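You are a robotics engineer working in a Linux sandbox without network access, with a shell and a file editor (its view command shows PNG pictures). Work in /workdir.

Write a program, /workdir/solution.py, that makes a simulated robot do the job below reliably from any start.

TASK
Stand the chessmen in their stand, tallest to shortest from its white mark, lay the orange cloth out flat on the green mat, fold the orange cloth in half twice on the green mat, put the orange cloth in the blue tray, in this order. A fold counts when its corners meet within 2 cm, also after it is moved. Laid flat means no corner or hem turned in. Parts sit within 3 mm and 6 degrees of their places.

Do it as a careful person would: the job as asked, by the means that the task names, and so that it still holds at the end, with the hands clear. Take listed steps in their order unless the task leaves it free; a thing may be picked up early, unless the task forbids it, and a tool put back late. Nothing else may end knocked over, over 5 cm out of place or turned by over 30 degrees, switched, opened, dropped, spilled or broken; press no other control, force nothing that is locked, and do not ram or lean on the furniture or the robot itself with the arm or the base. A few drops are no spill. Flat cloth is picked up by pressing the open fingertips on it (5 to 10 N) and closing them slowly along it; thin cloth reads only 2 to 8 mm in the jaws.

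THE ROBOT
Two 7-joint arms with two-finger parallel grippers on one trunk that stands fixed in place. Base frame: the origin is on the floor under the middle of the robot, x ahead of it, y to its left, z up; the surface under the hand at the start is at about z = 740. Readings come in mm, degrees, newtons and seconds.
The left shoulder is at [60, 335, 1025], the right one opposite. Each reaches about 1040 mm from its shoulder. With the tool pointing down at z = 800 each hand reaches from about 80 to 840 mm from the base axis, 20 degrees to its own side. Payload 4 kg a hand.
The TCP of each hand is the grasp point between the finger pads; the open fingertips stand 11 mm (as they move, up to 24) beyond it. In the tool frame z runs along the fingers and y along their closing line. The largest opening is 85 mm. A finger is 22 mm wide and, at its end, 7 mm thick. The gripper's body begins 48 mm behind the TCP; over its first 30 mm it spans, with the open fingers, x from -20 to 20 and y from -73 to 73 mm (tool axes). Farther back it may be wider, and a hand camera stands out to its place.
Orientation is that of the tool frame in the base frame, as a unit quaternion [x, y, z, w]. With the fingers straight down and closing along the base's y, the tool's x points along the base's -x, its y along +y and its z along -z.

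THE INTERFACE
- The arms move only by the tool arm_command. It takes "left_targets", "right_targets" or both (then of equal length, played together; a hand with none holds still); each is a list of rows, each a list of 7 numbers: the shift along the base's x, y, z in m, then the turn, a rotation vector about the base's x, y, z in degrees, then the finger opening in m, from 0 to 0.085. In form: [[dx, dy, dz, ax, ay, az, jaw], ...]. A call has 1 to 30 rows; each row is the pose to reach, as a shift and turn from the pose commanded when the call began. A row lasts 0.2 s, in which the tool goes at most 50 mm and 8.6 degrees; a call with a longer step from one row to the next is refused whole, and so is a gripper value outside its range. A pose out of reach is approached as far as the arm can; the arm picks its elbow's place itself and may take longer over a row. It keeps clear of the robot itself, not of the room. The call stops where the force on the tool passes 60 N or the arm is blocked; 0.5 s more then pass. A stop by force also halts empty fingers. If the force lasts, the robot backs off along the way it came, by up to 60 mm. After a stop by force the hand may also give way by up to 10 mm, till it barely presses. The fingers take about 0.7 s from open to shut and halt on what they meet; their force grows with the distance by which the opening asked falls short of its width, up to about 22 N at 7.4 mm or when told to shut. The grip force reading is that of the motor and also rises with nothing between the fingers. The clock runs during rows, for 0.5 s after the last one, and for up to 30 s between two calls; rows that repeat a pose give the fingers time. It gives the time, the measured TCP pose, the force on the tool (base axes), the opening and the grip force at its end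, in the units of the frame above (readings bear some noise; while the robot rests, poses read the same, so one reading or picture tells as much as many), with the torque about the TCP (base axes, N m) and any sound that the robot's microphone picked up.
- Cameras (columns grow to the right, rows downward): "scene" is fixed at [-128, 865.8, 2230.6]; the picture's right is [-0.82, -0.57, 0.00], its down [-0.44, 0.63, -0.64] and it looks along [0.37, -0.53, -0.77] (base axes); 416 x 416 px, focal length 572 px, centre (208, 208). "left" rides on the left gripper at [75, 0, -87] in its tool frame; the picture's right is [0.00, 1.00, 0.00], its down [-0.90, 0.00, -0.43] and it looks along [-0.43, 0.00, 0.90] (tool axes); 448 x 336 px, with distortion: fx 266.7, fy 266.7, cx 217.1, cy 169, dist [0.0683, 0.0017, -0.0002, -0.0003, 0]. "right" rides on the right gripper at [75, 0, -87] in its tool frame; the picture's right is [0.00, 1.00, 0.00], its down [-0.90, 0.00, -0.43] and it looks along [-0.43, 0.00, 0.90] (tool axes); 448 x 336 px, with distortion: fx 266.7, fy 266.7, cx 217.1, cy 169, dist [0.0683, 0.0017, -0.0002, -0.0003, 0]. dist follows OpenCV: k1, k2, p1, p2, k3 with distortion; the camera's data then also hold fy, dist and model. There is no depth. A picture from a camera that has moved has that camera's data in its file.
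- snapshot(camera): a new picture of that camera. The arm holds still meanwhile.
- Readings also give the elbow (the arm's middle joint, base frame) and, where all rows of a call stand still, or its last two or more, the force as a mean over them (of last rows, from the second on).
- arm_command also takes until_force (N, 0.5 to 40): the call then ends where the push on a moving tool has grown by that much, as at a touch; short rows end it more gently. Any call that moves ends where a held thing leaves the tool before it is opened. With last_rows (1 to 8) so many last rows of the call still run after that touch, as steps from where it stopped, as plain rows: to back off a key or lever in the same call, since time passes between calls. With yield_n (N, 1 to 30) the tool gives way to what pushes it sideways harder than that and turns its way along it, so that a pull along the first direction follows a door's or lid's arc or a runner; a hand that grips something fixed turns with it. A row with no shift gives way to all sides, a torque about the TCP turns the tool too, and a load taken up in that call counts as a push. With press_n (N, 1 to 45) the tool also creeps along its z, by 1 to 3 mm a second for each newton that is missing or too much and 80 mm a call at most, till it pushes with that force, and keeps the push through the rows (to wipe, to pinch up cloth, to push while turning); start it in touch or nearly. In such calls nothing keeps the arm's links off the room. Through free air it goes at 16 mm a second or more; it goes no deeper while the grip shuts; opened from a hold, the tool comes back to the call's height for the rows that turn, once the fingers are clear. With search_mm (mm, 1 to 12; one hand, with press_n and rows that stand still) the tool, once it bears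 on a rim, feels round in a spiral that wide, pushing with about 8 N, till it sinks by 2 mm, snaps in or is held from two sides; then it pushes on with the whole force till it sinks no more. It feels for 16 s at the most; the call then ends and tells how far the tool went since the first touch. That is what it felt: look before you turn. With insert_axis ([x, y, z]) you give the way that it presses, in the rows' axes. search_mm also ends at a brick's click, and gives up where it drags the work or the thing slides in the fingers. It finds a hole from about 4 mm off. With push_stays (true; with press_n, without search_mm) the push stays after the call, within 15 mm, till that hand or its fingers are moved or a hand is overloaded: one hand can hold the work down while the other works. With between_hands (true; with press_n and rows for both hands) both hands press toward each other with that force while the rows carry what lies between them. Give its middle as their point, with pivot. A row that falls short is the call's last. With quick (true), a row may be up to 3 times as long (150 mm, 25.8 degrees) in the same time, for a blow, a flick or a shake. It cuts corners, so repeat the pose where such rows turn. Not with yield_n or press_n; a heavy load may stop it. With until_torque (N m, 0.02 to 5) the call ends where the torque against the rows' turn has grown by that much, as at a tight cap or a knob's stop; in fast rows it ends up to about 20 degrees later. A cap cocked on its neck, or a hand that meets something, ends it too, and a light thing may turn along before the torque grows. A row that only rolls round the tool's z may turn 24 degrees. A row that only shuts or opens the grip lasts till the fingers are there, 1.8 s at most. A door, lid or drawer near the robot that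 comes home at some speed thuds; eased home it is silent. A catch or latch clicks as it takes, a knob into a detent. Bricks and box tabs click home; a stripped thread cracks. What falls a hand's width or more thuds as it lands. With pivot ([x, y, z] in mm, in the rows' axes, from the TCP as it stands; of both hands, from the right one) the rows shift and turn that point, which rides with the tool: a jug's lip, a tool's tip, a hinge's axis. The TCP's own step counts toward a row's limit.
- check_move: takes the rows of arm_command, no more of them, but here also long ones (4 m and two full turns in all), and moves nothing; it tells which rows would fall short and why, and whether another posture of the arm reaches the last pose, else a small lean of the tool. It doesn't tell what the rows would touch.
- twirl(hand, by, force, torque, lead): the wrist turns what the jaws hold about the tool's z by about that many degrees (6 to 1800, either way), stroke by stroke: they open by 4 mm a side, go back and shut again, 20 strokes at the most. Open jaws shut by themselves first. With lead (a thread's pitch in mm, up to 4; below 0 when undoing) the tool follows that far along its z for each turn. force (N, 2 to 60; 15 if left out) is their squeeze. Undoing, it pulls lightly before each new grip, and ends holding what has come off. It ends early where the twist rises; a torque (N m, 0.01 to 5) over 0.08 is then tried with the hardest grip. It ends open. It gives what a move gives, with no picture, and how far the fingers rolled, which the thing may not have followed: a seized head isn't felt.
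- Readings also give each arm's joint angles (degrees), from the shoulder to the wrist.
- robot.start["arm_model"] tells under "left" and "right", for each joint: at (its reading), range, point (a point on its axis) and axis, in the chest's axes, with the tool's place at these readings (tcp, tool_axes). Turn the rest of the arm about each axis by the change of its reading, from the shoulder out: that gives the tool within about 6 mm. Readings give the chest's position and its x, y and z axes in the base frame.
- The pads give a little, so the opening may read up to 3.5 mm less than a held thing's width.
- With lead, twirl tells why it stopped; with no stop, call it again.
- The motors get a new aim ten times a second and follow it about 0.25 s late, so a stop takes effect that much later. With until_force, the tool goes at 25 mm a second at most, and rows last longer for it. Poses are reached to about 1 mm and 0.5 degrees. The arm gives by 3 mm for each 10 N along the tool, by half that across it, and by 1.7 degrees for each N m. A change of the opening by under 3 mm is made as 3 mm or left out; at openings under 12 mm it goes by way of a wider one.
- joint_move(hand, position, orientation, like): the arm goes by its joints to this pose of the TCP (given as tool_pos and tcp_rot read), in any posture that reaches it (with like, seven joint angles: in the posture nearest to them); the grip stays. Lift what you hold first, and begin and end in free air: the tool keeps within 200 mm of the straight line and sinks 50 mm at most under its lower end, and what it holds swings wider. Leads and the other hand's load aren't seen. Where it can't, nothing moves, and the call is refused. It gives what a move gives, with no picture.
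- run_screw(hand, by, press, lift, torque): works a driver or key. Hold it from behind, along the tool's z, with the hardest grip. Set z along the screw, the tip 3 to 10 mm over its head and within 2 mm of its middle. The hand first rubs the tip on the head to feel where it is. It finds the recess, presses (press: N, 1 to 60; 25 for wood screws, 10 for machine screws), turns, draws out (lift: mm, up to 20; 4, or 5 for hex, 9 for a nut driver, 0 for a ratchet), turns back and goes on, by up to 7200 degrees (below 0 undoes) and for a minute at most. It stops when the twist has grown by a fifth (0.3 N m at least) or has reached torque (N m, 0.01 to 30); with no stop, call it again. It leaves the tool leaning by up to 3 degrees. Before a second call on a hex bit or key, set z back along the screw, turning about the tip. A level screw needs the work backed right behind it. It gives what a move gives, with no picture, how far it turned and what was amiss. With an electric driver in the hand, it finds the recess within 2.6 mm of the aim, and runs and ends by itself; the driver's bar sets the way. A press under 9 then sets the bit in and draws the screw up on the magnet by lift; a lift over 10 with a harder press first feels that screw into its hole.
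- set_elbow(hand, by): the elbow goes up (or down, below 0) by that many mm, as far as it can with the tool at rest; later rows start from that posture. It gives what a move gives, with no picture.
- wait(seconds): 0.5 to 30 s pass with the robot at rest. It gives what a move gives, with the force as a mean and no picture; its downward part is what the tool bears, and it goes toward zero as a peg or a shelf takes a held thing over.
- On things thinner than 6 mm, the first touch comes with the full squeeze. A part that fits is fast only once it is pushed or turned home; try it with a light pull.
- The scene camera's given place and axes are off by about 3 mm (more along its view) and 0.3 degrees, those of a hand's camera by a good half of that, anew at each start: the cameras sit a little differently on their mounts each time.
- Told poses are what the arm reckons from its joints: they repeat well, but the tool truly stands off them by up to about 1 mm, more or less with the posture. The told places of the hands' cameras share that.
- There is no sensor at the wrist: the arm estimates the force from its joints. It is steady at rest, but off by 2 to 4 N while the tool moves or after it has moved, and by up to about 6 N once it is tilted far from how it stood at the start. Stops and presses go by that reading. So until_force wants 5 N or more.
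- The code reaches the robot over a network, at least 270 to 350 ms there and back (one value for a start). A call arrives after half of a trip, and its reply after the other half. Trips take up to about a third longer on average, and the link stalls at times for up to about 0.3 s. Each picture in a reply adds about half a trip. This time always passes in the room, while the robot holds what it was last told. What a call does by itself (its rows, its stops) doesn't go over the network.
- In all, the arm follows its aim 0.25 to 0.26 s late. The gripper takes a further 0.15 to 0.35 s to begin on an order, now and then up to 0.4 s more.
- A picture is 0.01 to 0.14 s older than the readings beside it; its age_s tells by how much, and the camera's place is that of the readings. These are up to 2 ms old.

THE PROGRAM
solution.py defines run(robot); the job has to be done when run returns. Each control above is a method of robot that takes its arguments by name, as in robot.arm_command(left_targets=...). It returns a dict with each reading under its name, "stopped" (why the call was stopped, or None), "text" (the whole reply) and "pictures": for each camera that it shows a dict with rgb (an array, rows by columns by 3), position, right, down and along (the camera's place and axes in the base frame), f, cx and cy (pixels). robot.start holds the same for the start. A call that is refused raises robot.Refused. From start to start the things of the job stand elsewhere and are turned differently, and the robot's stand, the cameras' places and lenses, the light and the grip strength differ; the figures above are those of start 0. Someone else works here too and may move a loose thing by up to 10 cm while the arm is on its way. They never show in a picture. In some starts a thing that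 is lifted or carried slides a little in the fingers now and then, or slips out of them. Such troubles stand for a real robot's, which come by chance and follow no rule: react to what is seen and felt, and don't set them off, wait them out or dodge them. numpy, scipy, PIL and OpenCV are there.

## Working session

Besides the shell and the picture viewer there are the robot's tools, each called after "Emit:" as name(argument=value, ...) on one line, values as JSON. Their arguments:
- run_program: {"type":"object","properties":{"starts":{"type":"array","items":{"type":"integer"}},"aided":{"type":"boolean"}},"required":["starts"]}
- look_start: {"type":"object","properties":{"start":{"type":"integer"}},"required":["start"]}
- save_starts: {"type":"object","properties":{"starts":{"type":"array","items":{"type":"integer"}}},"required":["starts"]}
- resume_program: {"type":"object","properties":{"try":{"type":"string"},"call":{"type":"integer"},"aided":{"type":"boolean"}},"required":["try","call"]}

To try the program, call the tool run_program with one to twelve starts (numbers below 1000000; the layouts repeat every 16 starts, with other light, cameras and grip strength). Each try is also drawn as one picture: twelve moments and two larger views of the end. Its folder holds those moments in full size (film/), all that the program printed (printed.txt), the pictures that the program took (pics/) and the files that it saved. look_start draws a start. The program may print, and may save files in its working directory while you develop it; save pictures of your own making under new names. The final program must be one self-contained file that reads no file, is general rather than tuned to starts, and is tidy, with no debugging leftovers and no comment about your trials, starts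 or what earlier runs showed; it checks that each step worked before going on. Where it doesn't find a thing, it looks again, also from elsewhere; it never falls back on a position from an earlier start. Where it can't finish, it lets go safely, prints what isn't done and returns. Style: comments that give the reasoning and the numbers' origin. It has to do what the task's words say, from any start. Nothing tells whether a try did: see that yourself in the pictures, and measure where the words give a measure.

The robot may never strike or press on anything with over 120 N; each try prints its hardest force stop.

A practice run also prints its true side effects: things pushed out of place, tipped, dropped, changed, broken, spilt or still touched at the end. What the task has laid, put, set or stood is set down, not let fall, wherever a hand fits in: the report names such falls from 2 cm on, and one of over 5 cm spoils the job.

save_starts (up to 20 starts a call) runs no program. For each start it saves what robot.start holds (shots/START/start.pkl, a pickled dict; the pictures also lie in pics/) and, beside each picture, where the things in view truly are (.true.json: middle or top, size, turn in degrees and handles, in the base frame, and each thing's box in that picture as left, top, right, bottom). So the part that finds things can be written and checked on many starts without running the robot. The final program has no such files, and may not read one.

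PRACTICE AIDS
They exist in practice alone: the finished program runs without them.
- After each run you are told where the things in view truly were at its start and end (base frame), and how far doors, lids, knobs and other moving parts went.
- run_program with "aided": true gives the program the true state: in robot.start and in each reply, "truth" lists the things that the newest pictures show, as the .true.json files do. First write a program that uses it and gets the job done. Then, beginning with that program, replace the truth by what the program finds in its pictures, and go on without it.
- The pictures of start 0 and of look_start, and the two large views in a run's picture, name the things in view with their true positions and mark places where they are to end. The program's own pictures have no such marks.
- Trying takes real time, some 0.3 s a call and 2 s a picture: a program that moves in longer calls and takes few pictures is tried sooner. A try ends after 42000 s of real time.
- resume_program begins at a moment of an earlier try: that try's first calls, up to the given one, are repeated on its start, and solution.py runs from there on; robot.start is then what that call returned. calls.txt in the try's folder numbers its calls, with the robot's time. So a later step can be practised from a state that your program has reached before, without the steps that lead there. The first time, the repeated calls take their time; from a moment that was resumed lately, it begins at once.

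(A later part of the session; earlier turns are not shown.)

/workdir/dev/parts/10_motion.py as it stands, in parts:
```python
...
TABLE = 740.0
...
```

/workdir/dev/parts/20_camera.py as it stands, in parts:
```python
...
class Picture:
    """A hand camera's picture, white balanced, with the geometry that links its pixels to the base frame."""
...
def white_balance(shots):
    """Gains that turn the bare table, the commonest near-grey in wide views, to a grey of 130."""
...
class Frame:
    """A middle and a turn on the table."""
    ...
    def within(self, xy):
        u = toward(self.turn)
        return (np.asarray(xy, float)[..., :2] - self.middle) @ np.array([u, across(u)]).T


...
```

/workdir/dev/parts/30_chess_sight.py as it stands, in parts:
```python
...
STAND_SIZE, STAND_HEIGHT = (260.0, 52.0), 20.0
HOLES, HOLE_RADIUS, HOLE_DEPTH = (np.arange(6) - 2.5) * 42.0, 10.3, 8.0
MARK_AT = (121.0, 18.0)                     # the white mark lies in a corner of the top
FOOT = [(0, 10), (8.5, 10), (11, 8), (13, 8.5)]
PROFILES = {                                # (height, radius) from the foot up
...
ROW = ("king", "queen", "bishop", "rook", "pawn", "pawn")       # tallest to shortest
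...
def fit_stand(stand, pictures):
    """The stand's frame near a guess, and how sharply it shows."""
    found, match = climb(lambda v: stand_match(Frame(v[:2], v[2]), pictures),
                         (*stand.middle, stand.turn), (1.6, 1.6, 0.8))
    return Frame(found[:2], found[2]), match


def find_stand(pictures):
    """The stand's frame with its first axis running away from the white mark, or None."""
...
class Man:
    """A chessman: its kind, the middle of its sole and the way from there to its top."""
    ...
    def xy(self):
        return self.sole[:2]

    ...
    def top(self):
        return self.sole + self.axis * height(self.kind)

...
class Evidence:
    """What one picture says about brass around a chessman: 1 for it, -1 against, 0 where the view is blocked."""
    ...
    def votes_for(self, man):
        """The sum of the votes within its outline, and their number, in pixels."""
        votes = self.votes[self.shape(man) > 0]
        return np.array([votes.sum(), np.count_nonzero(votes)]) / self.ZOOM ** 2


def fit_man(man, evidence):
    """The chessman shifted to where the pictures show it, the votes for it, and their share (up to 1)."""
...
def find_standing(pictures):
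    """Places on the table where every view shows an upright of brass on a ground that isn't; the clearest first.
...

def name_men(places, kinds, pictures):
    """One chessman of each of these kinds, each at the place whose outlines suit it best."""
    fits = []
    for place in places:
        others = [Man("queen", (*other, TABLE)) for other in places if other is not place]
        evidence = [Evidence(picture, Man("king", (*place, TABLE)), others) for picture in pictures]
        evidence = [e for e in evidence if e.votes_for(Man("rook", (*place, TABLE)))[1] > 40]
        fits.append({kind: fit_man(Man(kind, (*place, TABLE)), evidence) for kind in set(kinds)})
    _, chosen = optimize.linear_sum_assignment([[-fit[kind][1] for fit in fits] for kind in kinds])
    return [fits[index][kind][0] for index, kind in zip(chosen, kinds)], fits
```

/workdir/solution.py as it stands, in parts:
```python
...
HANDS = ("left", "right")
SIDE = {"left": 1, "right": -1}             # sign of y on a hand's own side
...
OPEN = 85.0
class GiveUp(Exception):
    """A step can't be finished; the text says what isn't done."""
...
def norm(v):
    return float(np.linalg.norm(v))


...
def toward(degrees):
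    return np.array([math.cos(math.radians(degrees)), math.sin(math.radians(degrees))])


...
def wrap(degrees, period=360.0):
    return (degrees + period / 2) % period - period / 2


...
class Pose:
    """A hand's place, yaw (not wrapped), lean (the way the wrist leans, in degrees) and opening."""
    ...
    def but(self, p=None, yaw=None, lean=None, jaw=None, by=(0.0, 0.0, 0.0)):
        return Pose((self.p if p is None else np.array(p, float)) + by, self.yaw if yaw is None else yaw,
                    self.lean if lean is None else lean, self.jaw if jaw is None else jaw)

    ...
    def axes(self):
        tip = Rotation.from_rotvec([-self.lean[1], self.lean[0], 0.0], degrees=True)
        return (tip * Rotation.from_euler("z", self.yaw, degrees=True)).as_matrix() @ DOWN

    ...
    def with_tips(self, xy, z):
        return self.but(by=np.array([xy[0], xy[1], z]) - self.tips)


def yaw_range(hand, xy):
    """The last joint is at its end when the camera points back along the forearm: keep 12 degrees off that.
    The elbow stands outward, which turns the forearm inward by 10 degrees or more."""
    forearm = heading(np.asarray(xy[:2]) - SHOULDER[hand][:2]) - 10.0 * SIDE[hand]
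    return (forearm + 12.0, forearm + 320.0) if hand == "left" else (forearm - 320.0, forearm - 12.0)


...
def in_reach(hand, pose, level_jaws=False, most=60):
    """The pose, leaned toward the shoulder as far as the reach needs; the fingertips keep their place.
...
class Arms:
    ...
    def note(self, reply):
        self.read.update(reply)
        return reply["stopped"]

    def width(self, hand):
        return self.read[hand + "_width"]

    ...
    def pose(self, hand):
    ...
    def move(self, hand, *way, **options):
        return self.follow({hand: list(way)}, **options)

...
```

```bash
cd /workdir/dev && python3 - <<'EOF'
p='parts/30_chess_sight.py'; s=open(p).read()
a=s.index('FOOT = ['); b=s.index('ROW = ')
s=s[:a]+'''FOOT = [(0, 9.2), (8.5, 9.6), (11, 7.6), (13, 8.1), (18, 5.6)]
PROFILES = {                                # (height, radius) from the sole up, as the outline shows in a picture
    "king": FOOT + [(47, 4.1), (48.5, 8.1), (51, 5.1), (65, 8.5), (68, 2.6), (71, 1.6), (76, 2.1), (80, 1.3)],
    "queen": FOOT + [(43, 4.6), (44, 8.3), (47, 5.6), (62, 9.2), (62.5, 1.6), (65.5, 3.1), (69, 0.6)],
    "bishop": FOOT + [(35, 3.8), (36, 8.4), (39, 3.6), (45, 6.6), (50, 5.3), (57, 1.6), (60, 0.6)],
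    "rook": FOOT + [(33, 5.1), (38, 8.8), (50, 8.4)],
    "pawn": FOOT + [(24, 3.6), (26, 8.4), (29.5, 2.6), (32, 5.5), (35, 6.3), (38, 5.0), (42, 1.1)],
}
GRIP_AT = {"king": 42, "queen": 38, "bishop": 28, "rook": 28, "pawn": 22}      # fingertips just under the collar
'''+s[b:]
a=s.index('def name_men')
s=s[:a]+'''def name_men(soles, pictures):
    """The set's chessmen in the row's order, each at the place whose outlines suit it best; None for one that isn't seen.
    Each picture gets its own small shift, so that the camera's mounting doesn't count against a kind."""
    fits = []
    for sole in soles:
        others = [Man("queen", other) for other in soles if other is not sole]
        evidence = [Evidence(picture, Man("king", sole), others) for picture in pictures]
        evidence = sorted(evidence, key=lambda e: -e.votes_for(Man("king", sole))[1])[:4]
        fit = {}
        for kind in PROFILES:
            men, votes, shares = zip(*[fit_man(Man(kind, sole), [e]) for e in evidence])
            fit[kind] = (Man(kind, np.median([man.sole for man in men], axis=0)), sum(votes), max(shares))
        if max(share for _, _, share in fit.values()) > 0.6:
            fits.append(fit)
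    row = [None] * len(ROW)
    votes = np.array([[fit[kind][1] for fit in fits] for kind in ROW]).reshape(len(ROW), -1)
    for slot, index in zip(*optimize.linear_sum_assignment(-votes)):
        row[slot] = fits[index][ROW[slot]][0]
    LOG("votes", votes.T[:, :5] - votes.max(axis=0)[:, None], [round(max(f[2] for f in fit.values()), 2) for fit in fits])
    return row
'''
open(p,'w').write(s)
EOF
cat > parts/40_station.py <<'EOF'


# ---- The robot at its table

class LookAgain(Exception):
    """Things aren't as they were last seen."""


class Station(Arms):
    """The arms with their cameras."""
    POSTURE = [-30.0, 28.0, -55.0, 95.0, 25.0, 72.0, 115.0]        # elbow outward and up; both arms read alike

    def __init__(self, robot):
        super().__init__(robot)
        self.gains = {hand: white_balance([robot.start["pictures"][hand]]) for hand in HANDS}

    def look(self, hand):
        reply = self.robot.snapshot(camera=hand)
        self.read["truth"] = reply.get("truth", [])  # DEBUG
        return Picture(reply["pictures"][hand], self.width(hand), self.gains[hand])

    def home(self, hand):
        return Pose((400.0, 330.0 * SIDE[hand], 1040.0), 40.0 * SIDE[hand], jaw=self.jaw[hand])

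    def go_home(self, *hands):
        """Up and out of the way, in the posture that the yaw ranges count on."""
        for hand in hands:
            now, home = self.pose(hand), self.home(hand)
            if now.p[2] < 950:
                self.move(hand, in_reach(hand, now.but(p=(*now.p[:2], 960.0))))
            try:
                self.note(self.robot.joint_move(hand=hand, position=list(home.p), like=self.POSTURE,
                                                orientation=list(Rotation.from_matrix(home.axes).as_quat())))
            except self.robot.Refused as error:
                LOG("joint_move refused", error)
                self.move(hand, home)
EOF
cat > parts/50_chess.py <<'EOF'


# ---- Step 1: the chessmen

class Chess:
    """Stands the chessmen in their stand with the left hand, on whose side they are."""
    HAND = "left"
    JAW = 34.0                              # 7 mm of play on each side of a chessman
    CLEAR = TABLE + 108.0                   # over a king in the stand, by 16 mm

    def __init__(self, station):
        self.at = station
        self.stand, self.row = None, [None] * len(ROW)

    def hole(self, slot):
        """Where the sole of that place's chessman belongs."""
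        return self.stand.out((HOLES[slot], 0.0, TABLE + STAND_HEIGHT - HOLE_DEPTH))

    def seated(self, slot):
        man = self.row[slot]
        return man is not None and man.kind == ROW[slot] and norm(man.sole - self.hole(slot)) < 4.0

    def go(self, *way, **options):
        stopped = self.at.move(self.HAND, *way, **options)
        if stopped:
            raise LookAgain(stopped)

    def hover(self, xy, yaw, jaw=OPEN):
        self.go(Pose((0, 0, 0), yaw, jaw=jaw).with_tips(xy, self.CLEAR), rest=1)
        return self.at.look(self.HAND)

    def survey(self, turn):
        """Wide views from two sides; each further turn takes them from other places."""
        shift = np.array([*(toward(100.0 * turn) * min(turn, 2) * 35.0), 0.0])
        pictures = []
        for x, y, yaw in ((370, 300, 15), (580, 300, 15), (520, 150, 90), (520, 380, 90)):
            self.go(in_reach(self.HAND, Pose(np.array([x, y, 1060.0]) + shift, yaw)))
            pictures.append(self.at.look(self.HAND))
        return pictures

    def take_stock(self, turn):
        pictures = self.survey(turn)
        self.stand = find_stand(pictures)
        if self.stand is None:
            raise LookAgain("the stand isn't in view")
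        soles = [np.array([*xy, TABLE]) for xy in find_standing(pictures)
                 if norm(xy - self.stand.middle) < 420 and (np.abs(self.stand.within(xy)) > (133, 29)).any()][:8]
        for slot in range(len(ROW)):
            pawn = Man("pawn", self.hole(slot))
            if fit_man(pawn, [Evidence(picture, pawn) for picture in pictures])[2] > 0.2:
                soles.append(pawn.sole)
        LOG("soles", np.array(soles))
        pictures = []
        for sole in sorted(soles, key=lambda sole: sole[0]):
            # Heights show best at a slant, from a side on which no other chessman is in line.
            def in_line(yaw):
                offsets = [Frame(sole[:2], yaw).within(other) for other in soles if other is not sole]
                return sum(max(0.0, 30.0 - abs(side)) for ahead, side in offsets if abs(ahead) < 90) + abs(yaw - 70) / 20

            yaw = min(np.arange(max(yaw_range(self.HAND, sole)[0], 10.0), 131.0, 15.0), key=in_line)
            pictures.append(self.hover(sole[:2] - toward(yaw) * 60.0, yaw))
        self.row = name_men(soles, pictures)
        LOG("row", [m and (m.kind, m.sole) for m in self.row])

    def grasp_yaw(self, man):
        """The yaw that keeps the fingers and their links farthest from the other chessmen.
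        The camera stays on the robot's side or sideways, away from the leaflet behind the stand."""
        tips = man.sole[2] + GRIP_AT[man.kind]

        def room(yaw):
            gaps = [14.0]
            for other in self.row:
                if other is not None and other is not man and other.top[2] > tips - 3:
                    # The fingers reach 14 mm beyond the opening, the links 45 mm, from 30 mm up.
                    half = (np.interp(other.top[2] - tips, (25, 45), (11, 20)),
                            self.JAW / 2 + np.interp(other.top[2] - tips, (25, 60), (14, 45)))
                    beyond = np.abs(Frame(man.xy, yaw).within(other.xy)) - half
                    gaps.append(norm(np.maximum(beyond, 0.0)) + min(beyond.max(), 0.0) - 10.0)
            return min(gaps) - abs(yaw - wanted) / 100

        behind = man.xy[0] > self.stand.middle[0] + 25
        wanted = 0.0 if behind else 90.0
        low, high = yaw_range(self.HAND, man.xy)
        return max([yaw for yaw in np.arange(low, high, 5.0) if not 100 + 60 * (not behind) < yaw < 260], key=room)

    def pick(self, man):
        yaw = self.grasp_yaw(man)
        others = [other for other in self.row if other is not None and other is not man]
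        picture = self.hover(man.xy, yaw, self.JAW)
        found, _, share = fit_man(man, [Evidence(picture, man, others)])
        TRUE(self.at, "hover", man.kind, found.xy, share, yaw)
        if share < 0.6:
            raise LookAgain(f"the {man.kind} isn't where it was")
        grip = Pose((0, 0, 0), yaw, jaw=18.0).with_tips(found.xy, man.sole[2] + GRIP_AT[man.kind]).but(jaw=self.JAW)
        self.go(self.at.pose(self.HAND).but(p=(*found.xy, self.at.pose(self.HAND).p[2])), grip, step=25.0, rest=1)
        self.at.shift({self.HAND: [(0, 0, 0, 0.0)] * 3})
        TRUE(self.at, "closed", man.kind)
        if not 12.0 < self.at.width(self.HAND) < 23.0:
            raise LookAgain(f"the {man.kind} isn't in the fingers")
        return self.at.pose(self.HAND).p[2] - man.sole[2]

    def seat(self, slot):
        man = self.row[slot]
        depth = self.pick(man)
        held = self.at.pose(self.HAND)
        yaw = 90.0 + wrap(self.stand.turn - 90.0, 180.0)
        self.go(held.but(p=(*held.p[:2], self.CLEAR + depth)))
        TRUE(self.at, "lifted", man.kind)
        self.go(held.but(p=(*self.hole(slot)[:2], self.CLEAR + depth), yaw=yaw), rest=1)
        picture = self.at.look(self.HAND)
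        self.stand, match = fit_stand(self.stand, [picture])
        TRUE(self.at, "above", man.kind, self.stand.middle, self.stand.turn, match)
        if match < 0.1:
            self.stand = find_stand([picture])
            LOG("stand again", self.stand and (self.stand.middle, self.stand.turn))
            yaw = 90.0 + wrap(self.stand.turn - 90.0, 180.0)
            self.go(held.but(p=(*self.hole(slot)[:2], self.CLEAR + depth), yaw=yaw), rest=1)
        rim = TABLE + STAND_HEIGHT + depth
        self.go(held.but(p=(*self.hole(slot)[:2], rim + 25.0), yaw=yaw), rest=2)
        picture, now = self.at.look(self.HAND), self.at.pose(self.HAND)
        self.stand, match = fit_stand(self.stand, [picture])
        carried = Man(man.kind, now.p + now.axes[:, 2] * depth)
        others = [other for other in self.row if other is not None and other is not man]
        carried, _, share = fit_man(carried, [Evidence(picture, carried, others)])
        TRUE(self.at, "over", man.kind, self.stand.middle, self.stand.turn, match, carried.sole, share)
        aim = now.p[:2] + self.hole(slot)[:2] - carried.xy
        self.go(now.but(p=(*aim, rim + 5.0)), step=10.0, rest=2)
        self.at.move(self.HAND, now.but(p=(*aim, rim - HOLE_DEPTH - 4.0)), step=2.0, until_force=6.0)
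        TRUE(self.at, "down", man.kind, self.at.pose(self.HAND).p[2] - rim)
        if self.at.pose(self.HAND).p[2] > rim - HOLE_DEPTH + 3.0:
            self.at.shift({self.HAND: [(0, 0, 0, 0.0)] * 3}, press_n=8.0, search_mm=5.0)
            TRUE(self.at, "searched", man.kind, self.at.pose(self.HAND).p[2] - rim)
        self.at.shift({self.HAND: [(0, 0, 0, self.JAW)] * 2})
        now = self.at.pose(self.HAND)
        self.go(now.with_tips(now.p[:2], self.CLEAR))
        self.row[slot] = Man(man.kind, self.hole(slot))

    def run(self):
        for turn in range(8):
            try:
                self.take_stock(turn)
                if all(self.seated(slot) for slot in range(len(ROW))):
                    return
                for slot, man in enumerate(self.row):
                    if man is not None and not self.seated(slot):
                        self.seat(slot)
            except LookAgain as why:
                TRUE(self.at, "LOOK AGAIN %s" % why, "brass")
                self.at.shift({self.HAND: [(0, 0, 0, self.JAW)] * 2})
                now = self.at.pose(self.HAND)
                self.at.move(self.HAND, now.but(by=(0, 0, max(0.0, 900.0 - now.p[2]))))
        raise GiveUp("the chessmen aren't all in their stand")
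EOF
cat > parts/dbg2.py <<'EOF'

import re
np.set_printoptions(precision=1,suppress=True,linewidth=250)
LOGF=open('log.txt','w')
def fmt(v):
    if isinstance(v,(float,np.floating)): return '%.2f'%v
    if isinstance(v,(list,tuple)): return '['+' '.join(fmt(x) for x in v)+']'
    return re.sub(r'\s+',' ',str(v)).replace('[ ','[')
def LOG(*a): print(*[fmt(x) for x in a],file=LOGF,flush=True)
def TRUE(a,tag,name,*v):
    r=a.read; h='left'
    t=[(np.array(x['centre']),x['tilt'] if 'brass' in x['name'] else x['yaw']) for x in r.get('truth',[]) if ('brass' in x['name'] and name in x['name']) or 'stand' in x['name']]
    LOG(tag,name,'t%.0f'%r['clock'],np.array(r[h+'_tool_pos']),'w%s'%r[h+'_width'],*v,'|',t)
    for l in r['text'].split('\n'):
        if not l.startswith(('left_','right_','chest','clock','taken')) and 'joints allow' not in l and 'as much as was asked' not in l: LOG('    >',l[:200])
EOF
cat > parts/run.py <<'EOF'
def run(robot):
    at=Station(robot)
    at.go_home('left','right')
    LOG(at.read['left_joint angles'],at.read['right_joint angles'],at.read['clock'])
    try: Chess(at).run()
    except GiveUp as e: print(e)
EOF
cat > mk.sh <<'EOF'
#!/bin/bash
cd /workdir/dev/parts; cat [0-9][0-9]_*.py dbg2.py ${1:-run.py} > /workdir/solution.py; python3 -c "import ast;ast.parse(open('/workdir/solution.py').read())"
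EOF
chmod +x mk.sh; ./mk.sh
```

```text
(no output)
```

Emit:
run_program(starts=[24,25,26,27], aided=true)

```text
start 24: the program ran to its end; ended at 457 s after 280 calls; force stops 0; side effects: none; picture: runs/029_start24/film.png
truly, at the start (base frame, mm): walnut display stand middle [565.0, 350.0, 750.0], turned -91.0 degrees; brass king middle [379.0, 286.0, 780.0], turned -96.0 degrees; brass queen middle [363.0, 244.0, 775.0], turned -61.0 degrees; brass bishop middle [420.0, 310.0, 770.0], turned 111.0 degrees; brass rook middle [359.0, 373.0, 765.0], turned 63.0 degrees; brass pawn middle [475.0, 353.0, 761.0], turned 70.0 degrees; brass pawn middle [467.0, 489.0, 761.0], turned 53.0 degrees; orange cloth middle [697.0, -310.0, 758.0], its own corners [[626.0, -256.0, 741.0], [607.0, -343.0, 754.0], [799.0, -300.0, 741.0], [677.0, -232.0, 744.0]], 28% lying open; green mat top [512.0, 20.0, 744.0], turned 90.0 degrees; blue tray top [438.0, -329.0, 744.0], turned 98.0 degrees; blue tray middle [438.0, -329.0, 752.0], turned -82.0 degrees; chessmen leaflet middle [786.0, 320.0, 873.0], turned -90.0 degrees
truly, at the end (base frame, mm): walnut display stand middle [562.0, 351.0, 750.0], turned -92.0 degrees; brass king middle [563.0, 446.0, 794.0], turned -80.0 degrees; brass queen middle [556.0, 411.0, 788.0], turned -59.0 degrees; brass bishop middle [563.0, 372.0, 782.0], turned 120.0 degrees; brass rook middle [561.0, 331.0, 777.0], turned 59.0 degrees; brass pawn middle [561.0, 289.0, 773.0], turned 74.0 degrees; brass pawn middle [559.0, 246.0, 773.0], turned 51.0 degrees; orange cloth middle [697.0, -310.0, 758.0], its own corners [[626.0, -256.0, 741.0], [607.0, -343.0, 754.0], [799.0, -300.0, 741.0], [677.0, -232.0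, 744.0]], 28% lying open; blue tray top [438.0, -329.0, 744.0], turned 98.0 degrees; chessmen leaflet middle [788.0, 320.0, 873.0], turned -90.0 degrees; blue tray middle [438.0, -329.0, 752.0], turned -82.0 degrees
the chessmen aren't all in their stand

start 25: the program ran to its end; ended at 525 s after 328 calls; force stops 0; side effects: none; picture: runs/029_start25/film.png
truly, at the start (base frame, mm): walnut display stand middle [566.0, 415.0, 750.0], turned -94.0 degrees; brass king middle [338.0, 311.0, 780.0], turned -101.0 degrees; brass queen middle [385.0, 500.0, 775.0], turned 99.0 degrees; brass bishop middle [388.0, 269.0, 770.0], turned -131.0 degrees; brass rook middle [436.0, 280.0, 765.0], turned 137.0 degrees; brass pawn middle [430.0, 342.0, 761.0], turned -76.0 degrees; brass pawn middle [488.0, 267.0, 761.0], turned -26.0 degrees; orange cloth middle [705.0, -274.0, 758.0], its own corners [[673.0, -188.0, 741.0], [610.0, -253.0, 754.0], [790.0, -328.0, 741.0], [776.0, -210.0, 745.0]], 29% lying open; green mat top [512.0, 70.0, 744.0], turned 90.0 degrees; blue tray top [437.0, -260.0, 744.0], turned 95.0 degrees; blue tray middle [437.0, -260.0, 752.0], turned -85.0 degrees; chessmen leaflet middle [786.0, 370.0, 873.0], turned -90.0 degrees
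truly, at the end (base frame, mm): walnut display stand middle [566.0, 415.0, 750.0], turned -94.0 degrees; brass bishop middle [424.0, 241.0, 752.0], turned 29.0 degrees; brass pawn middle [561.0, 353.0, 773.0], turned -79.0 degrees; brass pawn middle [559.0, 307.0, 775.0], turned -33.0 degrees; orange cloth middle [705.0, -274.0, 758.0], its own corners [[673.0, -188.0, 741.0], [610.0, -253.0, 754.0], [790.0, -328.0, 741.0], [776.0, -210.0, 745.0]], 29% lying open; blue tray top [437.0, -260.0, 744.0], turned 95.0 degrees; blue tray middle [437.0, -260.0, 752.0], turned -85.0 degrees; chessmen leaflet middle [796.0, 367.0, 873.0], turned -88.0 degrees
the chessmen aren't all in their stand

start 26: the program ran to its end; ended at 196 s after 124 calls; force stops 0; side effects: none; picture: runs/029_start26/film.png
truly, at the start (base frame, mm): walnut display stand middle [637.0, 287.0, 750.0], turned -81.0 degrees; brass king middle [475.0, 137.0, 780.0], turned -68.0 degrees; brass queen middle [476.0, 380.0, 775.0], turned 122.0 degrees; brass bishop middle [550.0, 230.0, 770.0], turned -24.0 degrees; brass rook middle [550.0, 143.0, 765.0], turned 138.0 degrees; brass pawn middle [481.0, 196.0, 761.0], turned 138.0 degrees; brass pawn middle [460.0, 331.0, 761.0], turned -12.0 degrees; orange cloth middle [835.0, -335.0, 758.0], its own corners [[755.0, -291.0, 749.0], [752.0, -386.0, 751.0], [935.0, -331.0, 741.0], [875.0, -206.0, 741.0]], 35% lying open; green mat top [612.0, -80.0, 744.0], turned 90.0 degrees; blue tray top [556.0, -390.0, 744.0], turned 85.0 degrees; blue tray middle [556.0, -390.0, 752.0], turned -95.0 degrees
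truly, at the end (base frame, mm): walnut display stand middle [637.0, 288.0, 750.0], turned -81.0 degrees; brass king middle [621.0, 391.0, 792.0], turned -61.0 degrees; brass queen middle [628.0, 350.0, 787.0], turned 132.0 degrees; brass bishop middle [634.0, 308.0, 782.0], turned -15.0 degrees; brass rook middle [640.0, 267.0, 777.0], turned 146.0 degrees; brass pawn middle [646.0, 226.0, 773.0], turned 148.0 degrees; orange cloth middle [835.0, -335.0, 758.0], its own corners [[755.0, -291.0, 749.0], [752.0, -386.0, 751.0], [935.0, -331.0, 741.0], [875.0, -206.0, 741.0]], 35% lying open; blue tray top [556.0, -390.0, 744.0], turned 85.0 degrees; chessmen leaflet middle [886.0, 220.0, 873.0], turned -90.0 degrees; blue tray middle [556.0, -390.0, 752.0], turned -95.0 degrees

start 27: the program ran to its end; ended at 411 s after 263 calls; force stops 0; side effects: none; picture: runs/029_start27/film.png
truly, at the start (base frame, mm): walnut display stand middle [603.0, 321.0, 750.0], turned -92.0 degrees; brass king middle [528.0, 257.0, 780.0], turned -113.0 degrees; brass queen middle [675.0, 309.0, 775.0], turned 61.0 degrees; brass bishop middle [497.0, 357.0, 770.0], turned 107.0 degrees; brass rook middle [509.0, 404.0, 765.0], turned -150.0 degrees; brass pawn middle [488.0, 209.0, 761.0], turned 68.0 degrees; brass pawn middle [432.0, 379.0, 761.0], turned 122.0 degrees; orange cloth middle [775.0, -300.0, 757.0], its own corners [[711.0, -237.0, 744.0], [679.0, -324.0, 754.0], [867.0, -311.0, 741.0], [822.0, -199.0, 742.0]], 32% lying open; green mat top [562.0, -30.0, 744.0], turned 90.0 degrees; blue tray top [511.0, -360.0, 744.0], turned 94.0 degrees; blue tray middle [511.0, -360.0, 752.0], turned -86.0 degrees; chessmen leaflet middle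 [836.0, 270.0, 873.0], turned -90.0 degrees
truly, at the end (base frame, mm): walnut display stand middle [603.0, 321.0, 750.0], turned -92.0 degrees; brass king middle [606.0, 425.0, 792.0], turned -118.0 degrees; brass queen middle [605.0, 384.0, 787.0], turned 143.0 degrees; brass bishop middle [604.0, 342.0, 782.0], turned 104.0 degrees; brass rook middle [472.0, 393.0, 750.0], turned -74.0 degrees; brass pawn middle [600.0, 258.0, 773.0], turned 65.0 degrees; brass pawn middle [598.0, 216.0, 773.0], turned 121.0 degrees; orange cloth middle [775.0, -300.0, 757.0], its own corners [[711.0, -237.0, 744.0], [679.0, -324.0, 754.0], [867.0, -311.0, 741.0], [822.0, -199.0, 742.0]], 32% lying open; green mat top [562.0, -30.0, 744.0], turned 90.0 degrees; blue tray top [511.0, -360.0, 744.0], turned 94.0 degrees; chessmen leaflet middle [852.0, 265.0, 873.0], turned -90.0 degrees; blue tray middle [511.0, -360.0, 752.0], turned -86.0 degrees
the chessmen aren't all in their stand
```

```bash
cd /workdir; cut -c1-260 runs/028_start24/log.txt
```

```text
cut: runs/028_start24/log.txt: No such file or directory
```

```bash
cd /workdir; cut -c1-230 runs/029_start24/log.txt | head -n 62; echo; grep -n -B3 -A2 "LOOK AGAIN" runs/029_start27/log.txt | cut -c1-420 | head -n 50
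```

```text
[-42.30 9.50 -48.70 100.80 7.60 72.90 131.60] [-41.90 9.30 -47.80 100.90 7.00 73.00 132.10] 4.20
soles [[418. 310. 740.] [364. 242. 740.] [474. 352. 740.] [378. 286. 740.] [360. 374. 740.] [466. 486. 740.]]
votes [[-1732.1 -1479.9 0. -466.3 -543.3] [-304.4 0. -1866.2 -1021.6 -2791.6] [-2233.9 -2170. -811.2 -1301. 0. ] [0. -90.2 -1619.8 -1039.3 -2568.9] [-1519.7 -1311.6 -171. 0. -1000. ] [-752.3 -691.8 -314.9 -423.6 0. ]] [0.88 0.97 0
row [[king [378.5 284.4 740. ]] [queen [362.5 244.4 740. ]] [bishop [418. 308.4 740. ]] [rook [358.5 371. 740. ]] [pawn [471.9 350.6 740. ]] [pawn [463.8 484. 740. ]]]
hover king t36 [378.6 285.2 870.9] w33.6 [376.5 285.1] 0.86 67.97 | [[[565. 350. 750.] -91.00] [[379. 286. 780.] 0]]
closed king t40 [376. 284.3 805.9] w17.2 | [[[565. 350. 750.] -91.00] [[377. 286. 780.] 1]]
lifted king t42 [376.4 284.6 914.3] w17.2 | [[[565. 350. 750.] -91.00] [[378. 287. 888.] 1]]
above king t44 [564.9 455.1 913.2] w17.2 [563.2 350.4] 268.80 0.22 | [[[565. 350. 750.] -91.00] [[565. 457. 888.] 1]]
over king t46 [565. 455.1 850.9] w17.2 [563.2 351. ] 269.00 0.27 [563.5 454.5 785. ] 0.84 | [[[565. 350. 750.] -91.00] [[565. 457. 825.] 1]]
down king t50 [567.8 456.4 825.3] w17.2 -0.60 | [[[565. 350. 750.] -91.00] [[568. 459. 800.] 0]]
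searched king t68 [565.6 452.4 823.5] w17.2 -2.40 | [[[564. 351. 750.] -91.00] [[566. 456. 800.] 3]]
 > the left tool went since the first touch: [-2.1, -4.2, -2.1]
hover queen t74 [362.4 245.2 870.7] w33.6 [360.5 243.1] 0.82 90.32 | [[[564. 351. 750.] -91.00] [[363. 244. 775.] 0]]
closed queen t78 [360.1 242.8 802.3] w18.4 | [[[564. 351. 750.] -91.00] [[361. 244. 775.] 2]]
lifted queen t79 [360.2 242.8 910.3] w18.4 | [[[564. 351. 750.] -91.00] [[361. 244. 883.] 2]]
above queen t81 [564.9 414.2 909.4] w18.4 [562. 350.8] 269.00 0.24 | [[[564. 351. 750.] -91.00] [[566. 416. 883.] 2]]
over queen t84 [562.5 413.8 847.8] w18.4 [562. 351.] 268.60 0.28 [562.5 413.1 785.5] 0.91 | [[[564. 351. 750.] -91.00] [[564. 415. 821.] 2]]
down queen t88 [564.2 414.3 821.7] w18.4 -0.60 | [[[564. 351. 750.] -91.00] [[565. 416. 795.] 1]]
searched queen t105 [567.9 409.1 818. ] w18.0 -4.30 | [[[563. 352. 750.] -91.00] [[568. 413. 795.] 5]]
 > the left tool went since the first touch: [3.5, -5.1, -3.4]
hover bishop t110 [417.7 308. 869.9] w34.4 [417.8 308.9] 0.81 87.75 | [[[563. 352. 750.] -91.00] [[420. 310. 770.] 0]]
closed bishop t115 [418.2 309.3 792. ] w16.8 | [[[563. 352. 750.] -91.00] [[418. 310. 770.] 1]]
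lifted bishop t116 [418.3 309.2 900.6] w16.8 | [[[563. 352. 750.] -91.00] [[419. 310. 879.] 1]]
above bishop t118 [562.8 372.4 899.3] w16.8 [561.2 351.8] 268.80 0.25 | [[[563. 352. 750.] -91.00] [[563. 374. 878.] 1]]
over bishop t120 [561. 372.1 837.5] w16.8 [561.2 351.6] 269.00 0.27 [559.7 370.6 785.5] 0.90 | [[[563. 352. 750.] -91.00] [[561. 373. 816.] 1]]
down bishop t124 [563.3 374.5 811.5] w16.8 -0.50 | [[[563. 352. 750.] -91.00] [[564. 376. 790.] 0]]
searched bishop t138 [562.8 369.7 800.1] w16.4 -11.90 | [[[564. 352. 750.] -91.00] [[563. 371. 782.] 3]]
 > the left tool went since the first touch: [-0.6, -4.5, -11.1]
 > stopped in row 3 (left hand): it sank and bears again, or is held from two sides; the commanded pose is now the measured one
hover rook t143 [357.8 371.3 870.2] w33.6 [356.8 372. ] 0.81 88.88 | [[[564. 352. 750.] -91.00] [[359. 373. 765.] 0]]
closed rook t148 [356.9 371.8 791.7] w18.8 | [[[564. 352. 750.] -91.00] [[357. 373. 765.] 0]]
lifted rook t149 [356.7 371.8 899.5] w18.8 | [[[564. 352. 750.] -91.00] [[357. 373. 873.] 0]]
above rook t151 [561.5 330.5 899.8] w18.8 [561.2 352. ] 269.00 0.25 | [[[564. 352. 750.] -91.00] [[561. 332. 873.] 0]]
over rook t153 [559.7 331. 836.6] w18.8 [561. 351.6] 269.10 0.27 [558.3 329.9 784.9] 0.87 | [[[564. 352. 750.] -91.00] [[560. 333. 810.] 0]]
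down rook t158 [563. 331.8 811.3] w18.8 -0.40 | [[[564. 352. 750.] -91.00] [[563. 333. 785.] 0]]
searched rook t166 [560.9 327.8 802.7] w18.4 -9.00 | [[[562. 352. 750.] -91.00] [[561. 330. 777.] 2]]
 > the left tool went since the first touch: [-2.2, -3.9, -8.5]
 > stopped in row 3 (left hand): it sank and bears again, or is held from two sides; the commanded pose is now the measured one
hover pawn t170 [472. 350.9 871. ] w33.6 [472.9 352.6] 0.82 89.17 | [[[562. 352. 750.] -91.00] [[475. 353. 761.] 0] [[467. 489. 761.] 0]]
closed pawn t175 [472.9 352. 785.7] w16.8 | [[[562. 352. 750.] -91.00] [[473. 353. 761.] 0] [[467. 489. 761.] 0]]
lifted pawn t176 [472.8 352.8 893.9] w16.8 | [[[562. 352. 750.] -91.00] [[473. 354. 869.] 0] [[467. 489. 761.] 0]]
above pawn t178 [560.5 287.8 893.1] w16.8 [559.4 351.2] 268.80 0.25 | [[[562. 352. 750.] -91.00] [[561. 290. 868.] 0] [[467. 489. 761.] 0]]
over pawn t180 [558.3 288.6 830.5] w16.8 [560. 351.4] 268.60 0.28 [557.3 287.8 784.8] 0.90 | [[[562. 352. 750.] -91.00] [[559. 290. 806.] 0] [[467. 489. 761.] 0]]
down pawn t184 [559.6 288.7 805.2] w16.8 -0.50 | [[[562. 352. 750.] -91.00] [[560. 291. 781.] 3] [[467. 489. 761.] 0]]
searched pawn t190 [560.6 285.5 797.2] w16.8 -8.50 | [[[562. 352. 750.] -91.00] [[561. 288. 773.] 3] [[467. 489. 761.] 0]]
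 > the left tool went since the first touch: [1.0, -2.9, -8.0]
 > stopped in row 3 (left hand): it sank and bears again, or is held from two sides; the commanded pose is now the measured one
hover pawn t196 [463.4 483.8 870.5] w34.0 [465. 487.8] 0.82 92.26 | [[[562. 352. 750.] -91.00] [[561. 289. 773.] 0] [[467. 489. 761.] 0]]
closed pawn t200 [465.5 487. 786. ] w16.8 | [[[562. 352. 750.] -91.00] [[561. 289. 773.] 0] [[465. 489. 761.] 0]]
lifted pawn t202 [465.1 486.9 893.8] w16.8 | [[[562. 352. 750.] -91.00] [[561. 289. 773.] 0] [[465. 489. 869.] 0]]
above pawn t204 [557.5 246.6 893.4] w16.8 [559.6 351.4] 268.80 0.24 | [[[562. 352. 750.] -91.00] [[561. 289. 773.] 0] [[558. 248. 869.] 1]]
over pawn t206 [557.3 246.6 831.5] w16.8 [559.4 351.2] 268.80 0.29 [555.8 245.9 785.5] 0.89 | [[[562. 352. 750.] -91.00] [[561. 289. 773.] 0] [[558. 248. 806.] 0]]
down pawn t211 [559.2 247.2 805.7] w16.8 -0.30 | [[[562. 352. 750.] -91.00] [[561. 289. 773.] 0] [[559. 249. 781.] 2]]
searched pawn t217 [558.4 243.9 797.8] w16.8 -8.20 | [[[562. 351. 750.] -92.00] [[561. 289. 773.] 0] [[559. 246. 773.] 2]]
 > the left tool went since the first touch: [-0.6, -2.9, -7.9]
 > stopped in row 3 (left hand): it sank and bears again, or is held from two sides; the commanded pose is now the measured one
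soles [[562.3 455.4 752. ] [561.2 413.4 752. ] [560. 371.4 752. ] [558.8 329.4 752. ] [557.6 287.4 752. ] [556.5 245.4 752. ]]
votes [[-721.6 -452.9 -183.8 0. -615.4] [-658.9 -301.2 -95. 0. -479.8] [-1503.1 -1222.8 0. -337.2 -431.9] [-2629.2 -1660.2 -146. 0. -612.2] [-4176.4 -3763. -1290.4 -1743.2 0. ] [-3912.3 -3632.2 -1271.6 -1769.8 0. ]] [0.94 0.96 0.9
row [[king [563.1 448.2 752. ]] [queen [547.9 408.6 752. ]] [bishop [559. 371.4 752. ]] [rook [556.1 330. 752. ]] [pawn [556.5 247.9 752. ]] [pawn [558.1 289.7 752. ]]]
hover king t249 [563. 448.2 871.1] w34.4 [560.6 439. ] 0.25 89.68 | [[[562. 351. 750.] -92.00] [[563. 446. 794.] 17]]
LOOK AGAIN the king isn't where it was brass t249 [563. 448.2 871.1] w34.4 | [[[562. 351. 750.] -92.00] [[563. 446. 794.] 17] [[556. 411. 788.] 17] [[563. 372. 782.] 0] [[561. 331. 777.] 0] [[561. 289. 773.] 0] [[559. 246. 773.] 0
soles [[561.9 456. 752. ] [560.7 414. 752. ] [559.4 372. 752. ] [558.2 330. 752. ] [556.9 288. 752. ] [555.7 246. 752. ]]

10-down king t61 [606.3 424.6 818.1] w17.6 -8.10 | [[[603. 321. 750.] -92.00] [[607. 425. 792.] 1]]
11-hover queen t68 [675.9 308.2 870.8] w34.4 [673.8 308.5] 0.92 -0.46 | [[[603. 321. 750.] -92.00] [[675. 309. 775.] 0]]
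12-closed queen t72 [674.2 308.3 801.7] w18.3 | [[[603. 321. 750.] -92.00] [[675. 309. 775.] 1]]
13:LOOK AGAIN stopped in row 3 (left hand): the held thing left the tool; the commanded pose is now the measured one brass t74 [674.1 308.2 909.3] w0.0 | [[[603. 321. 750.] -92.00] [[606. 425. 792.] 0] [[677. 296. 776.] 4] [[497. 357. 770.] 0] [[509. 404. 765.] 0] [[488. 209. 761.] 0] [[432. 379. 761.] 0]]
14- > stopped in row 3 (left hand): the held thing left the tool; the commanded pose is now the measured one
15-soles [[496. 354. 740. ] [434. 378. 740. ] [486. 208. 740. ] [678. 296. 740. ] [510. 406. 740. ] [607.2 424.7 752. ]]
--
29-down bishop t148 [604.4 341.6 804.8] w16.8 -8.00 | [[[603. 321. 750.] -92.00] [[605. 342. 782.] 1]]
30-hover rook t153 [508.6 403.4 870. ] w33.6 [509.4 403.8] 0.87 90.73 | [[[603. 321. 750.] -92.00] [[509. 404. 765.] 0]]
31-closed rook t158 [509.5 404.2 791.6] w18.8 | [[[603. 321. 750.] -92.00] [[509. 404. 765.] 1]]
32:LOOK AGAIN stopped in row 3 (left hand): the held thing left the tool; the commanded pose is now the measured one brass t159 [509.9 403.9 900.1] w0.0 | [[[603. 321. 750.] -92.00] [[606. 425. 792.] 0] [[605. 384. 787.] 0] [[604. 342. 782.] 0] [[472. 393. 750.] 91] [[488. 209. 761.] 0] [[432. 379. 761.] 0]]
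33- > stopped in row 3 (left hand): the held thing left the tool; the commanded pose is now the measured one
34-soles [[488. 208. 740. ] [432. 378. 740. ] [490. 398. 740. ] [460. 390. 740. ] [607.6 424.9 752. ] [605.9 382.9 752. ] [604.2 341. 752. ]]
--
50-votes [[-3066.6 -2886.6 -943.7 -1392.7 0. ] [0. -35.5 -1366.8 -1111.5 -2345.7] [-430.7 0. -1052. -775. -1951.8] [-2065.4 -1822.2 0. -453.9 -956.2] [-3239.9 -3019.6 -1204.7 -1626.5 0. ] [-2889.8 -2428. -931.2 -1267.1 0. ]] [0.79 0.93 0.95 0.95 0.91 0.94]
51-row [[king [607.2 424.8 752. ]] [queen [605.4 383.2 752. ]] [bishop [604.6 341.9 752. ]] [rook [591.2 211.9 752. ]] [pawn [602.2 257.8 752. ]] [pawn [487. 394. 740.]]]
52-hover rook t274 [590.9 210.9 870.3] w33.6 [599.2 214.1] 0.54 88.95 | [[[603. 321. 750.] -92.00] [[472. 393. 750.] 91]]
53:LOOK AGAIN the rook isn't where it was brass t274 [590.9 210.9 870.3] w33.6 | [[[603. 321. 750.] -92.00] [[606. 425. 792.] 0] [[605. 384. 787.] 0] [[604. 342. 782.] 0] [[472. 393. 750.] 91] [[600. 258. 773.] 0] [[598. 216. 773.] 0]]
54-soles [[456. 390. 740. ] [488. 398. 740. ] [786. 360. 740. ] [607. 424.9 752. ] [605.4 383. 752. ] [603.8 341. 752. ] [600.6 257. 752. ] [599. 215.1 752. ]]
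55-votes [[-10.6 0. -965. -800.2 -1700.9] [-391.2 0. -1107.9 -775. -1999. ] [-1405.5 -1328.8 0. -425.8 -919.5] [-3939.4 -3032.3 -1197.1 -1614.2 0. ] [-3434.4 -2214.2 -936.9 -1281. 0. ]] [0.92 0.95 0.95 0.91 0.94]
```

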